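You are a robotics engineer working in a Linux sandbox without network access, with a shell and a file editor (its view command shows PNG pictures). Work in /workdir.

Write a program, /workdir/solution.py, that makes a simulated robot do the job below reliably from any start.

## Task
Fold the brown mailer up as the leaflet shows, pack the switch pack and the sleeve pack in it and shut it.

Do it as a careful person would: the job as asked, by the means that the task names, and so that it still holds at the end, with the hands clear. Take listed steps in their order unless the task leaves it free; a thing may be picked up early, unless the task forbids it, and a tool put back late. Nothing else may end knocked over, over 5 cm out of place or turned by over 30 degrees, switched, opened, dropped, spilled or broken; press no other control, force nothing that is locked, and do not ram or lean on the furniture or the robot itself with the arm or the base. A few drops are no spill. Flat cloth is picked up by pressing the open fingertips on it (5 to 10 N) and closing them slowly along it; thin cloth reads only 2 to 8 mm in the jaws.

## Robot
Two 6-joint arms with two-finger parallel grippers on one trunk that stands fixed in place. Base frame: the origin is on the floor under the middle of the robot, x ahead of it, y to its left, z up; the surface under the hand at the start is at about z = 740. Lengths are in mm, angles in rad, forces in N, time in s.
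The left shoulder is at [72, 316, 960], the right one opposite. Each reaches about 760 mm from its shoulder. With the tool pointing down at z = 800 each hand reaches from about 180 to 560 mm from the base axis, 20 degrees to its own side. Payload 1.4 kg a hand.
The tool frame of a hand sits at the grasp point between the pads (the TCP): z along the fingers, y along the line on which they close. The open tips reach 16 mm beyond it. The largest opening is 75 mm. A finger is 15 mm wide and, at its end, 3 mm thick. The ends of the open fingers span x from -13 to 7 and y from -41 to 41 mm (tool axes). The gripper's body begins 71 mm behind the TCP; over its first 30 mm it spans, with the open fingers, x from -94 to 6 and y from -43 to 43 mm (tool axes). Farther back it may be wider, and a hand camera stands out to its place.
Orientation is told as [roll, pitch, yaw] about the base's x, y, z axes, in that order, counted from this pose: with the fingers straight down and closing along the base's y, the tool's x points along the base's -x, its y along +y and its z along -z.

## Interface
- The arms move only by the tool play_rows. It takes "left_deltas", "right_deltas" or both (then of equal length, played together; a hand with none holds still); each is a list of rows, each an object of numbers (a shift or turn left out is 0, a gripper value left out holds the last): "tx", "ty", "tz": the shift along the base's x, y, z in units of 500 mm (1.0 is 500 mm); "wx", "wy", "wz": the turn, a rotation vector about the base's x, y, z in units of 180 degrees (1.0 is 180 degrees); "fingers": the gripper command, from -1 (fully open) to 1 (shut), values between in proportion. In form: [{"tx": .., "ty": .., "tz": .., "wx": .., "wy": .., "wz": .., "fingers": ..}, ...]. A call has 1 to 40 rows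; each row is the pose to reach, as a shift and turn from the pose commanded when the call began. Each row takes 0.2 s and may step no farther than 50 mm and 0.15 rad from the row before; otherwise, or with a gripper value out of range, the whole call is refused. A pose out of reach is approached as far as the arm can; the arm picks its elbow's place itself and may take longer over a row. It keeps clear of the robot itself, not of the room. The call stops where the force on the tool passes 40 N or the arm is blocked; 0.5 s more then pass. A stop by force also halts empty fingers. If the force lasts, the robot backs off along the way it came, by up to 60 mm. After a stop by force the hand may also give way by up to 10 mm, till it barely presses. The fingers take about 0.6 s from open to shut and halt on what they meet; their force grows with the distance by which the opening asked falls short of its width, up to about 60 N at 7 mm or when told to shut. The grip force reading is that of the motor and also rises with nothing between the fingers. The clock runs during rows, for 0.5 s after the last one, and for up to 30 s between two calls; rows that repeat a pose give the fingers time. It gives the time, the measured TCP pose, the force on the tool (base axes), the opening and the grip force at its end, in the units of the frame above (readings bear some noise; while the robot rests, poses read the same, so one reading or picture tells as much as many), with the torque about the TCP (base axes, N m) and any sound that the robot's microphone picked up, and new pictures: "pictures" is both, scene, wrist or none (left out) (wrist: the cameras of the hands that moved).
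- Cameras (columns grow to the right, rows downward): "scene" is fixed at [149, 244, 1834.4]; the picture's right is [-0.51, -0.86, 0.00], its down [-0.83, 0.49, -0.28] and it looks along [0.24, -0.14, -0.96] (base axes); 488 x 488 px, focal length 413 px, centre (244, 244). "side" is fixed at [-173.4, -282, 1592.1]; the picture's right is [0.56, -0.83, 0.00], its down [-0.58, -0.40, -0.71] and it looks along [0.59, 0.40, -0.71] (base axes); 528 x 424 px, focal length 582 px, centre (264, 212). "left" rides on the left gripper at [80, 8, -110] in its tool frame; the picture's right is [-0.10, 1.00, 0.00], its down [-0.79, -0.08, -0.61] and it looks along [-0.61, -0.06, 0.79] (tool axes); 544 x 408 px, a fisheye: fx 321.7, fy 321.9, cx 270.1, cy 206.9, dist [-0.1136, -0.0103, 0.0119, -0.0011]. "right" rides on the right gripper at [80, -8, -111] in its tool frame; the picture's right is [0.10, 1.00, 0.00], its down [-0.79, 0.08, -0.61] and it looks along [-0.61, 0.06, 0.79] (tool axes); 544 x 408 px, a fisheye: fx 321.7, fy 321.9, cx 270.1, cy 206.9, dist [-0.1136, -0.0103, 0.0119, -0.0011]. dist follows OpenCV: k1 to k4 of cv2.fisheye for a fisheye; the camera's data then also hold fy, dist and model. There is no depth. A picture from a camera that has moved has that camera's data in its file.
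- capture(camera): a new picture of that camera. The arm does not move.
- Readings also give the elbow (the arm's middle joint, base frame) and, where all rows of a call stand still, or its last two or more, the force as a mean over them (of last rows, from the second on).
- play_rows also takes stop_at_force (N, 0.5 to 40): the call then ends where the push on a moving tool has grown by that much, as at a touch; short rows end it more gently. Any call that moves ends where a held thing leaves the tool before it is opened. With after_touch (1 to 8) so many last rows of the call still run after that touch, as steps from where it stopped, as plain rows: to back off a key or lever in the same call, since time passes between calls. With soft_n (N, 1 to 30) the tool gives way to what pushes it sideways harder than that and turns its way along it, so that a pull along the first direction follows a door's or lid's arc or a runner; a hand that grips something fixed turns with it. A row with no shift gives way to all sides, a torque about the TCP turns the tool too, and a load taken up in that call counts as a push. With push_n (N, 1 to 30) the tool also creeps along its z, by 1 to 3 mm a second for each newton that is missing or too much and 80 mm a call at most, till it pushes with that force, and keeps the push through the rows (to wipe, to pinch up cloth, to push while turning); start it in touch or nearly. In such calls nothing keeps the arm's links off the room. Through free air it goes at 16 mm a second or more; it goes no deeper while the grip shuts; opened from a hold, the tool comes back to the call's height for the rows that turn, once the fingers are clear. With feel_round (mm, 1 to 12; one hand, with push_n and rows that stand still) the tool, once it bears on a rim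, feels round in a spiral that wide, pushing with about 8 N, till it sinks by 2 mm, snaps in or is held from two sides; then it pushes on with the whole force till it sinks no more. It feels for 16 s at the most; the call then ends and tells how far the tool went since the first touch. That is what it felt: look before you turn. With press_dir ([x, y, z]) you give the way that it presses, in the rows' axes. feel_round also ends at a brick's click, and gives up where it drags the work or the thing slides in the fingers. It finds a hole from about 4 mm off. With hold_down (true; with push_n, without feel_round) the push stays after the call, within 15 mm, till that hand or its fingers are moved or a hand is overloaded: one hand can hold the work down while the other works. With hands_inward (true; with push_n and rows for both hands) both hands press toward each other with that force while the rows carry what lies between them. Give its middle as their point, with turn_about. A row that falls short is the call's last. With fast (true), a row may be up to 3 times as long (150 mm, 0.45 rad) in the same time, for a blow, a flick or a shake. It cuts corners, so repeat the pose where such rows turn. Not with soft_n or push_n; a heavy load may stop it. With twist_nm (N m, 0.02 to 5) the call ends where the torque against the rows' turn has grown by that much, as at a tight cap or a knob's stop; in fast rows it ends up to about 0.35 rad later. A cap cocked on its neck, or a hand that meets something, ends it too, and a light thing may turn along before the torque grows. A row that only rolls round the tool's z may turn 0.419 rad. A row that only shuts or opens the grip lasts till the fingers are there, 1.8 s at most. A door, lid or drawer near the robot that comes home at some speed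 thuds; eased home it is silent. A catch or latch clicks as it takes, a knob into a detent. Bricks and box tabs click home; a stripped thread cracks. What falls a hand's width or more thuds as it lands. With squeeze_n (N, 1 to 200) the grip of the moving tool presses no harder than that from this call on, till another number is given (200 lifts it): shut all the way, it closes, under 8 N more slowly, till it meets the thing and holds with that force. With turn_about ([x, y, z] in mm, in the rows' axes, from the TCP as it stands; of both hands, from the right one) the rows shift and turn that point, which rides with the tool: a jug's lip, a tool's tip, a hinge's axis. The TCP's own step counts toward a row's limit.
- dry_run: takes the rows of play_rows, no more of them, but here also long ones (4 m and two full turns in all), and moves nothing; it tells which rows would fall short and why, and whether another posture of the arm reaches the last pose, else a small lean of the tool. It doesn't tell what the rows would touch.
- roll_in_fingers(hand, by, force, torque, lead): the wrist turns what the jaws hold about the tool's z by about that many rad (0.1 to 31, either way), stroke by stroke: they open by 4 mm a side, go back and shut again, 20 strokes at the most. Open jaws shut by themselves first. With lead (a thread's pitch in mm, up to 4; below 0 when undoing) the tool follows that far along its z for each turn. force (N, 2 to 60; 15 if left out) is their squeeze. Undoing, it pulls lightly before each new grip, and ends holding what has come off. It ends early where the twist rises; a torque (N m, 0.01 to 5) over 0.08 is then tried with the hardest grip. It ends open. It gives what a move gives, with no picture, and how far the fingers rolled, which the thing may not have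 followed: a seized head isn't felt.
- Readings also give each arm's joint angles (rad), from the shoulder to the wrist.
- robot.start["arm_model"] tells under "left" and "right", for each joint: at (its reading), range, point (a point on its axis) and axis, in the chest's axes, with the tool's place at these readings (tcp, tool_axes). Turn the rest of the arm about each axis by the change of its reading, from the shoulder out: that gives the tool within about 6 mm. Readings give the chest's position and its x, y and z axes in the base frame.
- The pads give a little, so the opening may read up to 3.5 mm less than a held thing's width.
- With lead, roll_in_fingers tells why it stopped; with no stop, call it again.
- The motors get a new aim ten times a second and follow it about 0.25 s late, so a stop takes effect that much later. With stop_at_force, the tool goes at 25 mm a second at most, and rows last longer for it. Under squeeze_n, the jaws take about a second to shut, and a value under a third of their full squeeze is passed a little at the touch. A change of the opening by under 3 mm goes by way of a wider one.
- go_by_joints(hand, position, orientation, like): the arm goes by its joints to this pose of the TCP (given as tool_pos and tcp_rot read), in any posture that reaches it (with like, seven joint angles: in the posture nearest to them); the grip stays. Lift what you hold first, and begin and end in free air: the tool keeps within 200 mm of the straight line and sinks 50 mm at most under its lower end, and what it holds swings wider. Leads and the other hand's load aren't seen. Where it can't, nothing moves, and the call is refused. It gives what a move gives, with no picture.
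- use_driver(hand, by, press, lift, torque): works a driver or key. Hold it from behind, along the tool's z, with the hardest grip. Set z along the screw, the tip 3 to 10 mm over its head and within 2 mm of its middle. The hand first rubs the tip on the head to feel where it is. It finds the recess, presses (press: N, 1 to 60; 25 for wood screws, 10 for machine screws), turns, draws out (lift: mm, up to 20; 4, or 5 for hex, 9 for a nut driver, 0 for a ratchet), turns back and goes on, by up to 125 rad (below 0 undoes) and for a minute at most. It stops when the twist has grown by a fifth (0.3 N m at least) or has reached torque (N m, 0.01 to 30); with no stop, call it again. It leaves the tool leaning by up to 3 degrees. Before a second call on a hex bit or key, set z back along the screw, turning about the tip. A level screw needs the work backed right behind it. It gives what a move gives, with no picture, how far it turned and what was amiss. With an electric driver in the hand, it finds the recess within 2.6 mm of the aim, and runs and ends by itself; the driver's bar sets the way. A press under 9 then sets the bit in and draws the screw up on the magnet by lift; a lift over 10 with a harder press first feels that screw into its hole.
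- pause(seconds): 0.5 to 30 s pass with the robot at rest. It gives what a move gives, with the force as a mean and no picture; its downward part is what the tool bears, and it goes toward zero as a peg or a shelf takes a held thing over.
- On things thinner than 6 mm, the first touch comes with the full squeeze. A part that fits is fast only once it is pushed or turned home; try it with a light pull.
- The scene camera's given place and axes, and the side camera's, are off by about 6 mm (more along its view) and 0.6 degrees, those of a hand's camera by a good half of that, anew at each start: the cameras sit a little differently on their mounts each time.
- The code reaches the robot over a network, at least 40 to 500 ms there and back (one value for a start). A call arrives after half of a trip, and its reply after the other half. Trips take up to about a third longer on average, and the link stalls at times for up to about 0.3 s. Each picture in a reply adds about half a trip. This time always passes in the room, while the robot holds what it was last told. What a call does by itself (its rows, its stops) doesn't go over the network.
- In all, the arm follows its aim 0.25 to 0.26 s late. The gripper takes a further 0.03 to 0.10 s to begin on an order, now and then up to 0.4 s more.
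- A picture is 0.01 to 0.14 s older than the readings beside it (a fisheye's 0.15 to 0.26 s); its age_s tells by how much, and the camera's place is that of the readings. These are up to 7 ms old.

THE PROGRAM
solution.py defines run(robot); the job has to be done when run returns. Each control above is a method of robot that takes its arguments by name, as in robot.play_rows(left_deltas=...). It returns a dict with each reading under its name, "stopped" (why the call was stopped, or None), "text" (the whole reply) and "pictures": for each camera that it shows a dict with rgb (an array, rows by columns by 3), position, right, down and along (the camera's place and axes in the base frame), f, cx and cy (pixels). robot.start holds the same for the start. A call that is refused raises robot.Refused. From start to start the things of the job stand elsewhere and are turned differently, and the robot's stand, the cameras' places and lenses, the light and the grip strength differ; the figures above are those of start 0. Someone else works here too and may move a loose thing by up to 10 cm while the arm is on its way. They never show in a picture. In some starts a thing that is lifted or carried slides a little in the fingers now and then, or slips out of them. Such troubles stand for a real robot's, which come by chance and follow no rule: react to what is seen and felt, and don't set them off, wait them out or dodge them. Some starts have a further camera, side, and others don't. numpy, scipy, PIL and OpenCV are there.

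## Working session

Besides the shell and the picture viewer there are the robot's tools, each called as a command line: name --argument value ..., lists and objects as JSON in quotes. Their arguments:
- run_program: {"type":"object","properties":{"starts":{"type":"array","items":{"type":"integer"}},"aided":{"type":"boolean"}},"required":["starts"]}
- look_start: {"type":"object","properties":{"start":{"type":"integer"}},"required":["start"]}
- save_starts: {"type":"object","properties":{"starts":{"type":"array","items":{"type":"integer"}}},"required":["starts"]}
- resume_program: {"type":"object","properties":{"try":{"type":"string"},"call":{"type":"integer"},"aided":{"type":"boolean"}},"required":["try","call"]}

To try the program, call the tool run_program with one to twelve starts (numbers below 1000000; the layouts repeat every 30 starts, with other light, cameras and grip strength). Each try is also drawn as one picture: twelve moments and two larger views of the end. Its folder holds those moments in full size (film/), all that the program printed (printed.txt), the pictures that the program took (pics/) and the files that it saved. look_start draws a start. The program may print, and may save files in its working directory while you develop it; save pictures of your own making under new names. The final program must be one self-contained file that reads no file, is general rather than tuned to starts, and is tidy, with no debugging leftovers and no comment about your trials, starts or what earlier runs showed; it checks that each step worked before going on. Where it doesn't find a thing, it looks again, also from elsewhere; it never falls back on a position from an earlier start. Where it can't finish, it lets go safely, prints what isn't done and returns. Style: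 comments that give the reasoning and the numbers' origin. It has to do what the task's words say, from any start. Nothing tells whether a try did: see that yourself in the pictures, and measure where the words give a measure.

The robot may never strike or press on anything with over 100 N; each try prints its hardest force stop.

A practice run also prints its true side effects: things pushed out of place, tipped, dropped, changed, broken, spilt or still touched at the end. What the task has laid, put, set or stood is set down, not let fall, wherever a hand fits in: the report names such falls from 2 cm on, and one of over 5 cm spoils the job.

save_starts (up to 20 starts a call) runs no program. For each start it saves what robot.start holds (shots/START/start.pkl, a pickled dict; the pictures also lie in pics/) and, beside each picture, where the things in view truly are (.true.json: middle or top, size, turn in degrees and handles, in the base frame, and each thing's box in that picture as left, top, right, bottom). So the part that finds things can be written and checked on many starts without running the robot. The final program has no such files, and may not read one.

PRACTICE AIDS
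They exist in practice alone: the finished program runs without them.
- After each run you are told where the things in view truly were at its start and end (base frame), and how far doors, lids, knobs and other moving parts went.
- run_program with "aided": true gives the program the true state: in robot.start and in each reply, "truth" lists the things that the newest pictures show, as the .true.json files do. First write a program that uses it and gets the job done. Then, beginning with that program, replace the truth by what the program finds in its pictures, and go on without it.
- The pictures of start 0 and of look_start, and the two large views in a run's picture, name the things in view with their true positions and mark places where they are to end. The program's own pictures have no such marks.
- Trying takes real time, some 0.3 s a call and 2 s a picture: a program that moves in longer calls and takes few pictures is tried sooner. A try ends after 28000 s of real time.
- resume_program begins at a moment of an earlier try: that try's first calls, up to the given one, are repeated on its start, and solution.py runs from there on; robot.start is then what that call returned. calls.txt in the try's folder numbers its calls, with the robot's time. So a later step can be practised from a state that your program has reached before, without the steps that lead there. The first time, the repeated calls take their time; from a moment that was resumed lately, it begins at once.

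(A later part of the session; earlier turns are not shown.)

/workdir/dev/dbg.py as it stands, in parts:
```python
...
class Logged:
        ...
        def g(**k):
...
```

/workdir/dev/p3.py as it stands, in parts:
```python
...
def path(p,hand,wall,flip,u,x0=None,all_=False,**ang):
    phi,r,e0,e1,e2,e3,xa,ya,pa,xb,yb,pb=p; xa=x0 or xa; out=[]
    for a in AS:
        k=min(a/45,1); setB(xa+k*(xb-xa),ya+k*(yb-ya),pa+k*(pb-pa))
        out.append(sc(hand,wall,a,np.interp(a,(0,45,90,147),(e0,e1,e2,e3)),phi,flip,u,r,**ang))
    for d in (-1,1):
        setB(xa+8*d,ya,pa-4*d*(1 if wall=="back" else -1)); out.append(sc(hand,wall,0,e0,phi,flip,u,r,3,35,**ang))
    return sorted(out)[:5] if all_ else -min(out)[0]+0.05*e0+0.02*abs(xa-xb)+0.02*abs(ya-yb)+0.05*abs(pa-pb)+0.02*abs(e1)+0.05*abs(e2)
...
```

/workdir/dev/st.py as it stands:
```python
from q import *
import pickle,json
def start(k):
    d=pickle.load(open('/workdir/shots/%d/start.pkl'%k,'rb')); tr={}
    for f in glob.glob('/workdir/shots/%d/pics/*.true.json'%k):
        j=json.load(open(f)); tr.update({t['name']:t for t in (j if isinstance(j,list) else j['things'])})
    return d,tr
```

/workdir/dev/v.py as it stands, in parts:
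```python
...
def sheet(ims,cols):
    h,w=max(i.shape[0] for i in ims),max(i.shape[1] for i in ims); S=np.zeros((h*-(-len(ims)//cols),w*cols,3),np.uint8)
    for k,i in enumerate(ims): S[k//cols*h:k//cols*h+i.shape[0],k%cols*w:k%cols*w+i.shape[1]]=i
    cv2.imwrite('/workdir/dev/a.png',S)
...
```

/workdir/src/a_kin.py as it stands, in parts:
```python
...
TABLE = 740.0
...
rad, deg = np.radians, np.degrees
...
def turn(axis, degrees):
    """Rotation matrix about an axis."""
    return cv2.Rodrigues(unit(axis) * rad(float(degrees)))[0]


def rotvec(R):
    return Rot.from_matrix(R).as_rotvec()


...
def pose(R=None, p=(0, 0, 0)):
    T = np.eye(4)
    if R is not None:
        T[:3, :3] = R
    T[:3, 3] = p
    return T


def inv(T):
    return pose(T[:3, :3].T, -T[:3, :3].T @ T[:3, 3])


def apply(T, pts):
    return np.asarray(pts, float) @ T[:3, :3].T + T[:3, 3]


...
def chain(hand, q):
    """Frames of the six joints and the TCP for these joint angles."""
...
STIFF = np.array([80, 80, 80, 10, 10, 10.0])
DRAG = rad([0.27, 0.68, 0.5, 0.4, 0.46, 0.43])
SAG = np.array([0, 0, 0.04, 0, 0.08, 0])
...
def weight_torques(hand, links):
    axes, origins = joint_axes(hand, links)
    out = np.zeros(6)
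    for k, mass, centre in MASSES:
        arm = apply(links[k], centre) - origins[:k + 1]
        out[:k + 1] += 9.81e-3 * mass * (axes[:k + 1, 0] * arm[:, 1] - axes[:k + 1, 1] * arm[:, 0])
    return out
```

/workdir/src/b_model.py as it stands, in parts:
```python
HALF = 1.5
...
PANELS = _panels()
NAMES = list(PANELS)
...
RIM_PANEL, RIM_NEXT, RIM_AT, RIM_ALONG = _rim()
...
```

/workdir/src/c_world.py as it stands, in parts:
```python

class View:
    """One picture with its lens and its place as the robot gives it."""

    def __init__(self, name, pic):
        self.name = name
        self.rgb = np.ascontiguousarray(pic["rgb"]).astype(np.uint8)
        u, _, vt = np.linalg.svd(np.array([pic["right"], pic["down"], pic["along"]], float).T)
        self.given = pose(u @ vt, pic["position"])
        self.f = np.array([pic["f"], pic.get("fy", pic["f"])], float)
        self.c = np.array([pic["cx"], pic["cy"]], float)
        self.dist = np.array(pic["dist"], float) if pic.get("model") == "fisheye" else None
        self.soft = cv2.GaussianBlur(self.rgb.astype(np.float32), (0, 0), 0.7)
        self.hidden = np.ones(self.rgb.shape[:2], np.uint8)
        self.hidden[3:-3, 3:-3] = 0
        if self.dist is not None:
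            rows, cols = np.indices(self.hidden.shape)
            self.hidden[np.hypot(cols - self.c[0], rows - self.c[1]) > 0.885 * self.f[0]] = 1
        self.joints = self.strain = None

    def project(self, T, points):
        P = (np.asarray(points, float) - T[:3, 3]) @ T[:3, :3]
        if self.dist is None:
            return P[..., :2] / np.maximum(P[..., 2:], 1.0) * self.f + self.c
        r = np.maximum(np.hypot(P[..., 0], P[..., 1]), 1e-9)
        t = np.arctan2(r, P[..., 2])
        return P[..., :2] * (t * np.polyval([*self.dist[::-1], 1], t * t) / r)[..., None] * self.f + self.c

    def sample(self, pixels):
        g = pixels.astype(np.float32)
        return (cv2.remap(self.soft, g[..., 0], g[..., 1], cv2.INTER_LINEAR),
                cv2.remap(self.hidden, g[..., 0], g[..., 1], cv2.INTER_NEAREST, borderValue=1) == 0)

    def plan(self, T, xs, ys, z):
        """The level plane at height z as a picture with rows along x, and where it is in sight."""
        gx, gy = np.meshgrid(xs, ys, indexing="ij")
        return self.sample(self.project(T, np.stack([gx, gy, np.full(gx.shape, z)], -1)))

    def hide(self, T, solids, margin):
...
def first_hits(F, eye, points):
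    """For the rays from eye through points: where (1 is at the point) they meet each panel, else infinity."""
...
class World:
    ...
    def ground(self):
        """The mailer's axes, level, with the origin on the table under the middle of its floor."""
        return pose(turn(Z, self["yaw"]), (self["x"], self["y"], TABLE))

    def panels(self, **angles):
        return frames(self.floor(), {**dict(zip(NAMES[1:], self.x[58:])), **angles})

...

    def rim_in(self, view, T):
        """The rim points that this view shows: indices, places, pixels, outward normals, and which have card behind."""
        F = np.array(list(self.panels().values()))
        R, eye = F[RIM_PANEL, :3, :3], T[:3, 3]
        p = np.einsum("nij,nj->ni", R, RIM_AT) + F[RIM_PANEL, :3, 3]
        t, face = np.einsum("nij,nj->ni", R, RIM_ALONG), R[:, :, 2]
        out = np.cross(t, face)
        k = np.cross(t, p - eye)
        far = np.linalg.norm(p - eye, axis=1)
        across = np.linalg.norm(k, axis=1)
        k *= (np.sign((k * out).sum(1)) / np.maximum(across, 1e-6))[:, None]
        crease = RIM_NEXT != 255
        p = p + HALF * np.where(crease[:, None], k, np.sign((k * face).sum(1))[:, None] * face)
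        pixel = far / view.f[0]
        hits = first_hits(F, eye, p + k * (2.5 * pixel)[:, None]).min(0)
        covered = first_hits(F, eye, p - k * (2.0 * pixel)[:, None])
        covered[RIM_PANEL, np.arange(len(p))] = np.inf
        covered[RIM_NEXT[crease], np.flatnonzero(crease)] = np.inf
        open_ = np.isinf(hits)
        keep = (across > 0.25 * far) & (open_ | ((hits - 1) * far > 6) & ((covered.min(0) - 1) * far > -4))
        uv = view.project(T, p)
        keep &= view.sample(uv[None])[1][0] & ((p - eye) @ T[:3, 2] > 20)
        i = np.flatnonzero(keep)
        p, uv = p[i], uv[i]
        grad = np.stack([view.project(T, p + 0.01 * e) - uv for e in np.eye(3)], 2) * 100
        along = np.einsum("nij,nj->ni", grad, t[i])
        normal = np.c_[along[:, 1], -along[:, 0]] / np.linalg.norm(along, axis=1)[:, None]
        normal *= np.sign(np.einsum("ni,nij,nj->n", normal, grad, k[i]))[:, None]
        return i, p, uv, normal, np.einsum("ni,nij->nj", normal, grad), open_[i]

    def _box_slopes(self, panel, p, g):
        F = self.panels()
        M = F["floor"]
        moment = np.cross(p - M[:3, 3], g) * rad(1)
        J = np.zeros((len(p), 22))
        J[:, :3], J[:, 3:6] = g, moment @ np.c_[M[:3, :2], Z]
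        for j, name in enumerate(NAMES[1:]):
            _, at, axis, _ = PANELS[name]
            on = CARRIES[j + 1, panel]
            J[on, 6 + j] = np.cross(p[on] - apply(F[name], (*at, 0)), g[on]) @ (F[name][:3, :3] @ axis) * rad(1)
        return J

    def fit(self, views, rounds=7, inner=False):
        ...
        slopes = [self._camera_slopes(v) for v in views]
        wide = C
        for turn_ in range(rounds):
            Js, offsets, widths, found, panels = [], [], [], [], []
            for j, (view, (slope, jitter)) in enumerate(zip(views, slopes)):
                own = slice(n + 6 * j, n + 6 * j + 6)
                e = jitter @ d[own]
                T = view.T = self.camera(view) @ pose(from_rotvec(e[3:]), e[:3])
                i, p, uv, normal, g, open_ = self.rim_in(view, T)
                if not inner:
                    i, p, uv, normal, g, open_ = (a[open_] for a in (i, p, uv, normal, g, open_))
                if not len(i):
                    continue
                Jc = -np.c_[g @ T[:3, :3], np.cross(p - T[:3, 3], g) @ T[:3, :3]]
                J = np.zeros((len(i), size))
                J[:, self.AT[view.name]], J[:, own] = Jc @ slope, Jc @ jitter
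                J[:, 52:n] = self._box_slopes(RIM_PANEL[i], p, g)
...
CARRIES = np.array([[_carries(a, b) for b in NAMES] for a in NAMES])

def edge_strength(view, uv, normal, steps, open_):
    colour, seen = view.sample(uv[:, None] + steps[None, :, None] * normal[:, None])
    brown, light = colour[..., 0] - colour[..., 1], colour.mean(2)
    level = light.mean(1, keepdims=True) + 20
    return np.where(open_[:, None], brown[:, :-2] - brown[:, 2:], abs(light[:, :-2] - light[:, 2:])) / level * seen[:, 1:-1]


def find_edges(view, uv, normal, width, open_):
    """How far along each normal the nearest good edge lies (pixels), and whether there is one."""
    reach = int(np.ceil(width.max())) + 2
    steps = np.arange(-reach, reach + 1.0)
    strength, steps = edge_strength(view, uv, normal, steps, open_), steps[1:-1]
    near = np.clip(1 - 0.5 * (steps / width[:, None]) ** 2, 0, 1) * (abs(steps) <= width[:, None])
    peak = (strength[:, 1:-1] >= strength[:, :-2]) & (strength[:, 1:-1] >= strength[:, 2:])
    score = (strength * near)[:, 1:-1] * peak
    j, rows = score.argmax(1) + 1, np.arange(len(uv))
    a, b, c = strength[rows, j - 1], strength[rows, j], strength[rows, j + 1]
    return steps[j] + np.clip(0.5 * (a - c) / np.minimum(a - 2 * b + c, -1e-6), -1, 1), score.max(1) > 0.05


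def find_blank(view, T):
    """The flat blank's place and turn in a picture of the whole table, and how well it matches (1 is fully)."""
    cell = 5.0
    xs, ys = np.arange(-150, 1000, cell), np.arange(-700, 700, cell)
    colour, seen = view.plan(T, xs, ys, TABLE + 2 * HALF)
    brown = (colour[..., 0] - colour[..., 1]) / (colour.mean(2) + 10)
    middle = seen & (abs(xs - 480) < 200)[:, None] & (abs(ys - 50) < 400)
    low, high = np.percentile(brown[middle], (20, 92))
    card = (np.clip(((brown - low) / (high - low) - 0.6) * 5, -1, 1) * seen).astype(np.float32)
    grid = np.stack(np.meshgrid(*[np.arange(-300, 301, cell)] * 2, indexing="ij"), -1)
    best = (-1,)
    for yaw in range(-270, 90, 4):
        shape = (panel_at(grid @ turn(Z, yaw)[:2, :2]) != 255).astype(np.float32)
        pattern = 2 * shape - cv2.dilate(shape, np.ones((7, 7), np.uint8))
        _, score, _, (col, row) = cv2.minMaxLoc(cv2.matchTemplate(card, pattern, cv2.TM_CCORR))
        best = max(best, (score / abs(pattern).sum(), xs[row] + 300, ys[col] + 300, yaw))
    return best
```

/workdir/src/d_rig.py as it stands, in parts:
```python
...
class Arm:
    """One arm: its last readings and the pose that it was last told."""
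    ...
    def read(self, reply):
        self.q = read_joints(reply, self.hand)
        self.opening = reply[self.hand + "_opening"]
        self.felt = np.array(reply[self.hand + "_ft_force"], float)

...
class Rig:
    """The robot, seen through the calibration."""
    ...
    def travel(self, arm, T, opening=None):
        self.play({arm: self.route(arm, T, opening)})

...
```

```bash
cd /workdir; for r in 046 047 048 049 050 051 052 053; do f=$(ls runs/$r*/solution.py); if sed -n '/^def run(robot)/,$p' $f | grep -q '"bearL"'; then last=$f; fi; done; [ -z "$last" ] && last=$(grep -l 'pry(s,L,"bearL"' runs/*/solution.py | tail -1); echo $last; sed -n '/^def run(robot)/,$p' $last | cut -c1-250; cut -c1-220 $(dirname $last)/printed.txt | head -12; echo; cut -c1-200 runs/053*/printed.txt | head -12;  cut -c1-200 runs/054*/printed.txt | head; for r in 055 056 057; do sed -n '/^def run(robot)/,$p' runs/$r*/solution.py | tail -n +3| cut -c1-250; done
```

```text
runs/052_start26/solution.py
def run(robot):
    s,tag=begin(robot,Setup)
    L,R=s.left,s.right; w=s.world
    if tag=="placed":
        drag(s,405,25,18,ratio=.6); drag(s,400,30,35,ratio=.6)
        flap_hold(s,R,18); relook(s,2)
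        pry(s,L,"bearL",82,90,-90,52.3,90,76); relook(s,1,bearL=(40,8))
        wall(s,L,"back",36,1,120,(56,25,0,-23),(405,35,15)); s.check("back"); tag="back"
    if tag=="back":
        drag(s,430,15,18); flap_hold(s,L,18); relook(s,2)
        pry(s,R,"fearR",-82,-90,90,52.3,-90,72); relook(s,1,fearR=(38,8))
        wall(s,R,"front",40,-1,112,(42,40,-3,-22),(415,10,8)); s.check("front"); tag="front"
    if tag=="front":
        drag(s,420,10,0)
        flap_hold(s,R,14); relook(s,2); ears(s,L)
        flap_hold(s,L,14); off(s,R); ears(s,R); s.check("ears"); tag="ears"
    if tag=="ears":
        flap(s,R); floor_hold(s,R); off(s,L); flap(s,L); s.check("flaps")
QUIET=True
resumed /workdir/runs/027_start26/ck_placed.pkl mismatch 0.4
pry (87,62,51) bearL=10.5; off (83,89,63) bearL=10.5 M=(401, 37, 742, -50, 0); pry (87,70,48) bearL=86.3; off (84,93,63) bearL=42.5 M=(401, 37, 742, -50, 0); in (94,107,26) bearL=42.5 M=(401, 37, 742, -50, 0); 2.0
back45 (104,86,35) back=38.0 M=(384, 35, 741, -73, 0); back92 (88,95,40) back=84.6 M=(383, 36, 743, -74, 1); back150 (65,95,32) back=143.1 M=(377, 32, 741, -82, 0); pry (-83,-76,48) fearR=77.8; off (-80,-94,61) fearR=37.
front45 (-98,-89,37) front=40.3 M=(428, 21, 741, -81, 0); front92 (-91,-97,34) front=88.7 M=(428, 21, 742, -82, 0); Traceback (most recent call last):
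  File "<frozen runpy>", line 203, in _run_module_as_main
  File "<frozen runpy>", line 88, in _run_code
  File "solution.py", line 1097, in run
    wall(s,R,"front",40,-1,112,(42,40,-3,-22),(415,10,8)); s.check("front"); tag="front"
    ~~~~^^^^^^^^^^^^^^^^^^^^^^^^^^^^^^^^^^^^^^^^^^^^^^^^^
  File "solution.py", line 1066, in wall

resumed /workdir/runs/052_start26/ck_back.pkl mismatch 0.7
pry (-83,-76,47) fearR=78.2; off (-82,-96,60) fearR=37.9 M=(437, 17, 742, -70, 0);    # 115 stopped in row 5 (right hand): the force on the tool passed its limit at 40 N (the readings are from after t
in (-95,-111,23) fearR=37.9 M=(438, 16, 742, -70, 0); front105 (-75,-105,35) front=103.1 M=(438, 13, 744, -81, 2); in (-81,123,30) fearL=1.1 M=(429, 11, 742, -82, 0); front150 (-33,123,31) front=144.7
  File "<frozen runpy>", line 203, in _run_module_as_main
  File "<frozen runpy>", line 88, in _run_code
  File "solution.py", line 1100, in run
    flap_hold(s,L,14); off(s,R); ears(s,R); s.check("ears"); tag="ears"
                                 ~~~~^^^^^
  File "solution.py", line 1055, in ears
    e0=w[ear]; s.travel(a,P(e0,172,26),0); s.move(a,P(e0,127,26),*[P(e) for e in np.linspace(e0,150,12)],dict(rows=2),speed=70); brief(s,ear,a,ear,"M"); s.wait(wait)
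resumed /workdir/runs/053_start26/ck_front.pkl mismatch 0.5
bearL (36,68,28) bearL=136.0 M=(402, 9, 742, -89, 0); (-4,7,-3)
fearL (-49,68,22) fearL=1.3 M=(408, 8, 742, -90, 0); (-13,6,-6)
bearR (46,-64,33) bearR=147.6 M=(409, 8, 741, -91, 0); (3,-3,0)
fearR (-38,-64,26) fearR=153.1 M=(409, 8, 741, -91, 0); (-2,-3,-3)
pry (0,-156,58) topR=49.2; off (0,-169,67) topR=21.0 M=(409, 8, 741, -91, 0); 
    L,R=s.left,s.right; w=s.world; a=L; g=1; ear="fearL"
    def P(e,u=126,off=5): return tipat(s,apply(w.panels(**{ear:e})[ear],(-g*u,-82,-off)),-55,32,60)
    for k in range(2):
        s.travel(a,P(-7,127,26),0)
        for e in (-7,5,15,25,40):
            s.move(a,P(e),speed=40); brief(s,"e%d_%d"%(k,e),a,ear,"front","outerL"); print()
        s.move(a,P(-7,127,26))
        if k==0:
            s.travel(a,at(s,0,163,30,-60,20,10),0); s.move(a,at(s,0,163,3,-60,20,10),dict(force=(0,0,-6)),dict(force=(0,0,-6)),at(s,0,163,30,-60,20,10),speed=40)
    w.expect(front=(78,1),fearL=(4,2))
    off(s,L,80); front_hold(s,L,89); brief(s,"held",L,"front","M"); s.check("held")
    roll(s,R)
    s.move(L,dict(force=(0,0,0)),dict(open=30,rows=3),front_pose(s,L,89,60),speed=60); w.expect(bearL=(81,2))
    ear_hold(s,L); brief(s,"held",L,"front","back","M",cams=["side","left","right"]); s.check("held2")
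    roll(s,R)
```

```bash
cd /workdir; grep -h "   #" runs/0{27,52,53,54,56,58,60,63,64,65}*/printed.txt | cut -c1-200; cd dev; python3 - <<'E'
from q import *
np.set_printoptions(precision=1)
for run in "011 027 052 053 054 058 060 063 065 066".split():
  for hand in "lr":
    D=[]
    f=glob.glob('/workdir/runs/%s*'%run)[0]+'/joints.txt'
    if not os.path.exists(f): continue
    for l in open(f):
        p=l.split('|'); g=lambda i:np.array(p[i].split()[1:],float); h="left" if p[0].split()[1]=="l" else "right"
        if h[0]!=hand or len(p)<9 or int(p[0].split()[2])<15 or abs(g(5)).max()>0: continue
        q=g(8); K=chain(h,q); m=DRAG*g(3)+SAG*weight_torques(h,K)/STIFF
        A,Bb=chain(h,q+rad(g(2)))[-1],chain(h,q+m)[-1]; D.append(np.r_[Bb[:3,3]-A[:3,3],deg(rotvec(A[:3,:3].T@Bb[:3,:3]))])
    if D: print(run,hand,len(D),np.median(D,0),np.std(D,0))
E
```

```text
pry (-83,-76,47) fearR=78.2; off (-82,-96,60) fearR=37.9 M=(437, 17, 742, -70, 0);    # 115 stopped in row 5 (right hand): the force on the tool passed its limit at 40 N (the readings are from after t
   # 340 heard: click, click
027 l 1 [ 1.7  0.6  1.9 -0.2 -0.   0.3] [0. 0. 0. 0. 0. 0.]
027 r 1 [-0.  -0.2  2.3 -0.  -0.2  0.2] [0. 0. 0. 0. 0. 0.]
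052 l 2 [ 0.9  0.2  0.  -0.1 -0.2  0.1] [0.3 0.2 0.1 0.1 0.  0.2]
052 r 2 [0.4 0.1 1.  0.2 0.1 0.2] [2.  0.4 1.7 0.1 0.  0.3]
053 l 4 [-6.6  7.7 -5.2  0.5  2.  -0.8] [7.4 4.5 4.2 1.8 1.  0.7]
053 r 2 [-3.4 -0.2 -2.5 -0.1  0.3  0.5] [1.9 0.2 3.2 0.2 0.  0.2]
054 l 3 [-3.4  5.  -2.3  0.3  1.5 -0.8] [1.7 0.4 0.7 0.1 0.2 0.2]
054 r 4 [-0.4  0.6 -1.8  0.2  0.1  0. ] [0.7 0.4 0.9 0.1 0.3 0.2]
058 r 2 [ 0.2 -1.7 -0.9  0.8 -0.  -0.2] [0.1 1.8 0.  0.5 0.1 0.1]
060 l 5 [-2.7  4.4 -2.8  0.5  1.6 -0.8] [2.4 1.7 1.4 0.4 0.4 0.1]
060 r 1 [ 0.1  0.6  0.9  0.3 -0.  -0.2] [0. 0. 0. 0. 0. 0.]
063 l 13 [-2.8  4.4 -1.8  0.4  1.5 -0.7] [0.6 0.6 1.3 0.2 0.1 0.2]
063 r 9 [ 0.3  0.3  0.2  0.3 -0.1 -0.1] [1.2 0.7 2.6 0.2 0.3 0.2]
065 l 5 [-2.8  4.8 -3.1  0.2  1.5 -0.7] [1.4 0.5 2.1 0.4 0.1 0.2]
065 r 4 [ 0.5  0.9  0.1  0.4 -0.2 -0.2] [0.6 0.7 1.5 0.2 0.2 0.1]
066 l 2 [-3.9  3.6 -2.8  0.5  1.6 -0.7] [0.3 0.2 0.6 0.  0.1 0. ]
```

```bash
cd /workdir; cp -r src dev/old/src_v1
python3 - <<'E'
s=open('src/c_world.py').read()
s=s[:s.index("def find_blank(")].rstrip()+"\n"
s=s.replace('''    def plan(self, T, xs, ys, z):
        """The level plane at height z as a picture with rows along x, and where it is in sight."""
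        gx, gy = np.meshgrid(xs, ys, indexing="ij")
        return self.sample(self.project(T, np.stack([gx, gy, np.full(gx.shape, z)], -1)))
''','''    def plan(self, xs, ys, z):
        """The level plane at height z as a picture with rows along x, and where it is in sight."""
        return self.sample(self.project(self.T, mesh(xs, ys, z)))
''')
s=s.replace('''        self.given = pose(u @ vt, pic["position"])
''','''        self.T = self.given = pose(u @ vt, pic["position"])    # T gets the corrected place
''')
s=s.replace('''class View:''','''def mesh(xs, ys, z):
    return np.stack(np.meshgrid(xs, ys, [float(z)], indexing="ij"), -1)[:, :, 0]


class View:''',1)
a=s.index("    def rim_in("); b=s.index("    def _box_slopes")
s=s[:a]+'''    def rim_in(self, view, which=None, **angles):
        """The rim points that this view shows: indices, places, pixels, outward normals in the picture,
        pixels along those for each mm, and which of them have no card behind them."""
        which = np.arange(len(RIM_AT)) if which is None else which
        panel, beyond, T = RIM_PANEL[which], RIM_NEXT[which], view.T
        F = np.array(list(self.panels(**angles).values()))
        R, eye = F[panel, :3, :3], T[:3, 3]
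        p = np.einsum("nij,nj->ni", R, RIM_AT[which]) + F[panel, :3, 3]
        t, face = np.einsum("nij,nj->ni", R, RIM_ALONG[which]), R[:, :, 2]
        k = np.cross(t, p - eye)
        far, across = np.linalg.norm(p - eye, axis=1), np.linalg.norm(k, axis=1)
        k *= (np.sign((k * np.cross(t, face)).sum(1)) / np.maximum(across, 1e-6))[:, None]
        crease = beyond != 255
        # The outline is drawn by the card's near or far face, or by the round back of a crease.
        p = p + HALF * np.where(crease[:, None], k, np.sign((k * face).sum(1))[:, None] * face)
        pixel = far / view.f[0]
        hits = first_hits(F, eye, p + k * (2.5 * pixel)[:, None]).min(0)
        covered = first_hits(F, eye, p - k * (2.0 * pixel)[:, None])
        covered[panel, np.arange(len(p))] = np.inf
        covered[beyond[crease], np.flatnonzero(crease)] = np.inf
        open_ = np.isinf(hits)
        keep = (across > 0.25 * far) & (open_ | ((hits - 1) * far > 6) & ((covered.min(0) - 1) * far > -4))
        uv = view.project(T, p)
        keep &= view.sample(uv[None])[1][0] & ((p - eye) @ T[:3, 2] > 20)
        p, uv = p[keep], uv[keep]
        grad = np.stack([view.project(T, p + 0.01 * e) - uv for e in np.eye(3)], 2) * 100
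        along = np.einsum("nij,nj->ni", grad, t[keep])
        normal = np.c_[along[:, 1], -along[:, 0]] / np.linalg.norm(along, axis=1)[:, None]
        normal *= np.sign(np.einsum("ni,nij,nj->n", normal, grad, k[keep]))[:, None]
        return which[keep], p, uv, normal, np.einsum("ni,nij->nj", normal, grad), open_[keep]

    def scan(self, views, name, angles):
        """For each of these angles of one crease: rim points beyond it that lie on an edge, less those that don't."""
        which, scores = np.flatnonzero(CARRIES[NAMES.index(name), RIM_PANEL]), np.zeros(len(angles))
        for k, angle in enumerate(angles):
            for view in views:
                i, _, uv, normal, g, open_ = self.rim_in(view, which, **{name: angle})
                if len(i):
                    steps = np.arange(-7, 8.0)
                    near = abs(steps[1:-1]) <= 1 + 1.5 * np.linalg.norm(g, axis=1)[:, None]
                    strength = (edge_strength(view, uv, normal, steps, open_) * near).max(1)
                    scores[k] += np.where(open_, 1, 0.5) @ np.clip(strength / FAINT - 1, -1, 1)
        return scores

'''+s[b:]
s=s.replace("self.rim_in(view, T)","self.rim_in(view)").replace("score.max(1) > 0.05","score.max(1) > FAINT")
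s=s.replace('''def edge_strength(''','''FAINT = 0.05    # an edge's least contrast over two pixels, as a share of the brightness: above the cameras' grain


def edge_strength(''')
open('src/c_world.py','w').write(s)
E
cat > src/c_x_things.py <<'E'


# Each pack: its size, the mix of log colours that brings out its ink, and what full ink gives in that mix.
GREEN, BLUE, RED = np.array([(-0.5, 1, -0.5), (-0.5, -0.5, 1), (1, -1, 0)])
PACKS = {"switch pack": (np.array([115, 54, 18.0]), BLUE, 0.3), "sleeve pack": (np.array([105, 46, 17.0]), GREEN, 0.12)}


def tint(view, xs, ys, z):
    """A plan of the log colours less those of the green bench top, which takes out the light and the colour cast."""
    colour, seen = view.plan(xs, ys, z)
    light = np.log(colour + 8)
    if seen.sum() < 50:
        return 0 * light, seen
    green = light @ GREEN
    return (light - np.median(light[seen & (green >= np.percentile(green[seen], 55))], 0)) * seen[..., None], seen


def square(centre, reach, cell):
    return [c + np.arange(-reach, reach + 0.1, cell) for c in centre[:2]]


def best_match(images, patterns):
    """The best sum of the images' correlations with their patterns, and the cell under the patterns' middle."""
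    total = sum(cv2.matchTemplate(im.astype(np.float32), p.astype(np.float32), cv2.TM_CCORR)
                for im, p in zip(images, patterns))
    _, score, _, (col, row) = cv2.minMaxLoc(total)
    return score, row + len(patterns[0]) // 2, col + len(patterns[0]) // 2


def find_mailer(view, world, reach, yaws):
    """Where the mailer's shape, folded as believed, best covers the brown in a picture from above:
    how well (1 is fully), x, y and yaw."""
    cell, half, M, eye = 4.0, 340, world.ground(), view.T[:3, 3]
    xs, ys = square(M[:3, 3], reach + half, cell)
    light, seen = tint(view, xs, ys, TABLE)
    # Card is redder than the bench by about 0.4, the orange tray by about 0.9.
    card = np.clip((0.25 - abs(light @ RED - 0.45)) * 12, -1, 1) * seen
    outlines = [apply(inv(M) @ F, [(*p, 0) for p in PANELS[name][3]]) for name, F in world.panels().items()]
    best = (-1,)
    for yaw in yaws:
        shape = np.zeros((int(2 * half / cell) + 1,) * 2, np.float32)
        for outline in outlines:
            ray = apply(pose(turn(Z, yaw), M[:3, 3]), outline) - eye
            shadow = eye + ray * (TABLE - eye[2]) / ray[:, 2:] - M[:3, 3]
            cv2.fillPoly(shape, [np.round((shadow[:, 1::-1] + half) / cell).astype(np.int32)], 1)
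        pattern = 2 * shape - cv2.dilate(shape, np.ones((9, 9), np.uint8))
        score, row, col = best_match([card], [pattern / abs(pattern).sum()])
        best = max(best, (score, xs[row], ys[col], yaw))
    return best


def find_pack(view, name, centre, reach, under=TABLE):
    """The pose of a pack that lies on the level `under` within reach of centre, or None.
    Its top is inked, with a white label along one half."""
    (length, width, height), mix, full = PACKS[name]
    yaws = np.arange(0, 360, 10.0)
    for cell in (3.0, 1.5):
        xs, ys = square(centre, max(reach + 75, 150), cell)
        light, _ = tint(view, xs, ys, under + height)
        near = abs(xs - centre[0]) <= reach + 75
        light, xs, ys = light[near][:, near], xs[near], ys[near]
        images = np.clip(light @ mix / full, 0, 1), np.clip(light.min(2) / 0.35, 0, 1)
        best = (-1,)
        for yaw in yaws:
            a, b, _ = np.moveaxis(mesh(*square((0, 0), 75, cell), 0) @ turn(Z, yaw), 2, 0)
            outside = np.maximum(abs(a) - length / 2, abs(b) - width / 2)
            label = (abs(a) < 0.455 * length) & (abs(b + 0.19 * width) < 0.24 * width)
            inked, ring = (outside < 0) & ~label, (outside > 2) & (outside < 14)
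            inked, label, ring = (mask / mask.sum() for mask in (inked, label, ring))
            score, row, col = best_match(images, (inked - (label + ring) / 2, (label - ring) / 2))
            best = max(best, (score, xs[row], ys[col], yaw))
        # A white strip with no ink round it scores 0.5 at the most.
        if best[0] < 0.55:
            return None
        centre, reach, yaws = best[1:3], 9, best[3] + np.arange(-8, 9, 2.0)
    return pose(turn(Z, best[3]), (*centre, under + height / 2))


class Table:
    """What a picture from above shows of the table: its front edge, the leaflet, the tray and the bare top."""

    def __init__(self, view):
        self.cell = 5.0
        self.xs, self.ys = np.arange(100, 1000, self.cell), np.arange(-750, 750, self.cell)
        light, seen = tint(view, self.xs, self.ys, TABLE)
        light = cv2.blur(light, (3, 3))
        places = mesh(self.xs, self.ys, TABLE)

        def biggest(mask, least):
            blobs = ndimage.label(ndimage.binary_opening(ndimage.binary_fill_holes(mask), np.ones((least, least))))[0]
            return (blobs > 0) & (blobs == np.bincount(blobs[blobs > 0], minlength=1).argmax())
        # Grey and white things are less green than the bench by 0.08 and more.
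        top = biggest(seen & (light @ GREEN > -0.045), 5)
        self.edge = self.xs[np.argmax(top.sum(1) * self.cell > 200)]
        self.ends = self.ys[np.flatnonzero(top.sum(0) * self.cell > 100)[[0, -1]]]
        self.leaflet = self._tent(places[biggest((light.min(2) > 0.3) & (light @ GREEN < -0.05) & (places[..., 0] > 520)
                                                 & (abs(places[..., 1]) < 400), 3)])
        tray = biggest(light @ RED > 0.65, 5)
        self.tray = places[::2, ::2][tray[::2, ::2]] + 28 * Z

    @staticmethod
    def _tent(white):
        """Points on the leaflet, a tent of 280 mm height: its foot is the long near side of the white patch."""
        if len(white) < 300:
            return np.zeros((0, 3))
        white = white[white[:, 0] < white[:, 0].min() + 130]
        hull = white[cv2.convexHull(white[:, :2].astype(np.float32), returnPoints=False)[:, 0]]
        backs = [turn(Z, a) @ X for a in range(-25, 26)]
        back = max(backs, key=lambda d: (white @ d < (hull @ d).min() + 14).sum())
        along, near = np.cross(Z, back), (hull @ back).min()
        foot = white[white @ back < near + 30] @ along
        # It leans back by more than the 15 degrees that are allowed for.
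        return np.array([(near + 0.27 * h + depth) * back + a * along + (TABLE + h) * Z
                         for k, a in enumerate(np.linspace(foot.min(), foot.max(), 23)) for h in range(0, 281, 14)
                         for depth in (range(0, 150, 20) if k % 22 == 0 else (0,))])
E
cd dev; python3 - <<'E'
from st import *
from v import sheet
class Fake:
    def __init__(s,d): s.start=d
    def capture(s,camera): return s.start
ims=[]
for k in range(30):
    d,tr=start(k); r=Rig(Fake(d)); v=r.view("scene"); w=r.world; w["x"]=440; w["y"]=40
    t=time.time(); m=find_mailer(v,w,280,range(-270,90,4)); t1=time.time(); tb=Table(v); o=[]
    for n in PACKS:
        P_=find_pack(v,n,(450,0),650)
        o.append("-" if P_ is None else "%s %d"%((P_[:2,3]-tr[n]["centre"][:2]).round(),(deg(np.arctan2(P_[1,0],P_[0,0]))-tr[n]["yaw"]+180)%360-180))
    M=tr["brown mailer"]; print(k,"%.2f"%m[0],(np.array(m[1:3])-M["centre"][:2]).round(),(m[3]-M["yaw"]+180)%360-180,o,tb.edge,tb.ends,round(tb.leaflet[:,0].min()) if len(tb.leaflet) else None,"%.1f %.1f"%(t1-t,time.time()-t1))
    im=v.plan(np.arange(1000,80,-4.5),np.arange(750,-650,-4.5),TABLE)[0][...,::-1].astype(np.uint8).copy()
    px=lambda p:(int((750-p[1])/4.5),int((1000-p[0])/4.5))
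    for p in tb.leaflet[tb.leaflet[:,2]<741]: cv2.circle(im,px(p),1,(0,0,255),-1)
    for p in tb.tray: im[np.clip(px(p)[1],0,204),np.clip(px(p)[0],0,311)]=255
    cv2.polylines(im,[np.array([px(p) for p in ((700,tb.ends[0]),(tb.edge,tb.ends[0]),(tb.edge,tb.ends[1]),(700,tb.ends[1]))])],False,(0,255,255)); ims.append(im)
sheet(ims,6)
E
```

```text
0 0.93 [ 3. -7.] 2.0 ['[ 6. -5.] 1', '[-2. -8.] 0'] 180.0 [-670.  605.] 583 0.3 0.5
1 0.92 [-14.  -3.] 2.0 ['[-14.  -6.] 0', '[-24.  -9.] 0'] 260.0 [-750.  650.] 743 0.3 0.5
2 0.68 [-6. 11.] 1.0 ['[-5. 11.] 0', '-'] 280.0 [-465.  575.] 731 0.3 0.5
3 0.80 [-1.  5.] 1.0 ['-', '[-4.  8.] 0'] 280.0 [-675.  620.] 718 0.3 0.5
4 0.35 [ 0. 15.] -2.0 ['[-2. 16.] 0', '[-262.  336.] 4'] 225.0 [-720. -245.] 652 0.3 0.5
5 0.87 [13.  9.] -1.0 ['[12.  8.] 0', '-'] 195.0 [-520.  515.] 674 0.3 0.4
6 0.76 [-11.   1.] 0.0 ['[-11.   0.] -1', '-'] 220.0 [-530. -115.] 683 0.3 0.4
7 0.72 [-13.  -7.] 1.0 ['-', '[-22. -26.] 178'] 175.0 [-750.  135.] 642 0.3 0.4
8 0.72 [6. 4.] -1.0 ['-', '[12.  3.] -1'] 290.0 [-750.  465.] 795 0.3 0.5
9 0.53 [24. -1.] 1.0 ['-', '-'] 390.0 [-480.  560.] 728 0.3 0.4
10 0.80 [-12.   1.] 1.0 ['-', '[-10.   0.] 0'] 220.0 [ 95. 510.] 679 0.3 0.5
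11 0.74 [0. 9.] 1.0 ['[-2.  8.] -1', '[-6. 12.] -1'] 220.0 [-475.  575.] 707 0.3 0.5
12 0.89 [ 0. -2.] 1.0 ['[4. 0.] -1', '[-4. 14.] -180'] 210.0 [-475.  660.] 615 0.3 0.5
13 0.77 [ 29. -18.] -1.0 ['-', '-'] 640.0 [ 65. 545.] 755 0.3 0.5
14 0.83 [9. 0.] -2.0 ['[ 2. -1.] -1', '-'] 240.0 [-520.  555.] 664 0.3 0.5
15 0.61 [ 6. -6.] 2.0 ['-', '-'] 520.0 [-390. -105.] 646 0.3 0.4
16 0.62 [7. 5.] 0.0 ['-', '[12.  6.] 0'] 300.0 [-475.  565.] 751 0.3 0.5
17 0.72 [-1.  6.] 2.0 ['-', '-'] 450.0 [-465.  -35.] 670 0.3 0.5
18 0.92 [ -6. -13.] -3.0 ['[ -8. -19.] -1', '[ -2. -12.] 0'] 275.0 [-750.  480.] 725 0.3 0.5
19 0.93 [15. -5.] 0.0 ['[11. -8.] 0', '-'] 225.0 [-595.  505.] 790 0.3 0.5
20 0.92 [ 4. 10.] 1.0 ['[-0. 12.] 1', '[ 4. 16.] 0'] 280.0 [-750.  580.] 702 0.3 0.5
21 0.87 [-10.   7.] -2.0 ['[-11.   5.] 0', '[-6. 12.] 7'] 320.0 [-750. -155.] 786 0.3 0.5
22 0.48 [-10.   7.] -1.0 ['-', '-'] 510.0 [-505. -105.] 675 0.3 0.5
23 0.92 [4. 6.] -1.0 ['[4. 5.] 1', '[-2.  3.] 1'] 285.0 [-725.  565.] 745 0.3 0.5
24 0.94 [10.  0.] 0.0 ['[10.  2.] 1', '[ 5. -1.] -1'] 290.0 [-750.  605.] 730 0.3 0.5
25 0.91 [7. 9.] -1.0 ['[4. 6.] 0', '-'] 235.0 [-625.  620.] 735 0.3 0.5
26 0.66 [ 4. -7.] 2.0 ['[ 4. -6.] -1', '[ 0. -7.] 1'] 285.0 [-535.  505.] 730 0.3 0.5
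27 0.71 [-4. -4.] 0.0 ['[-6. -6.] 0', '-'] 275.0 [-750.  500.] 733 0.3 0.5
28 0.92 [11.  3.] 2.0 ['[9. 5.] -1', '[10.  8.] 0'] 240.0 [-660.  615.] 655 0.3 0.5
29 0.65 [10. -5.] 1.0 ['[ 9. -6.] -1', '-'] 375.0 [-485.  550.] 669 0.3 0.5
```

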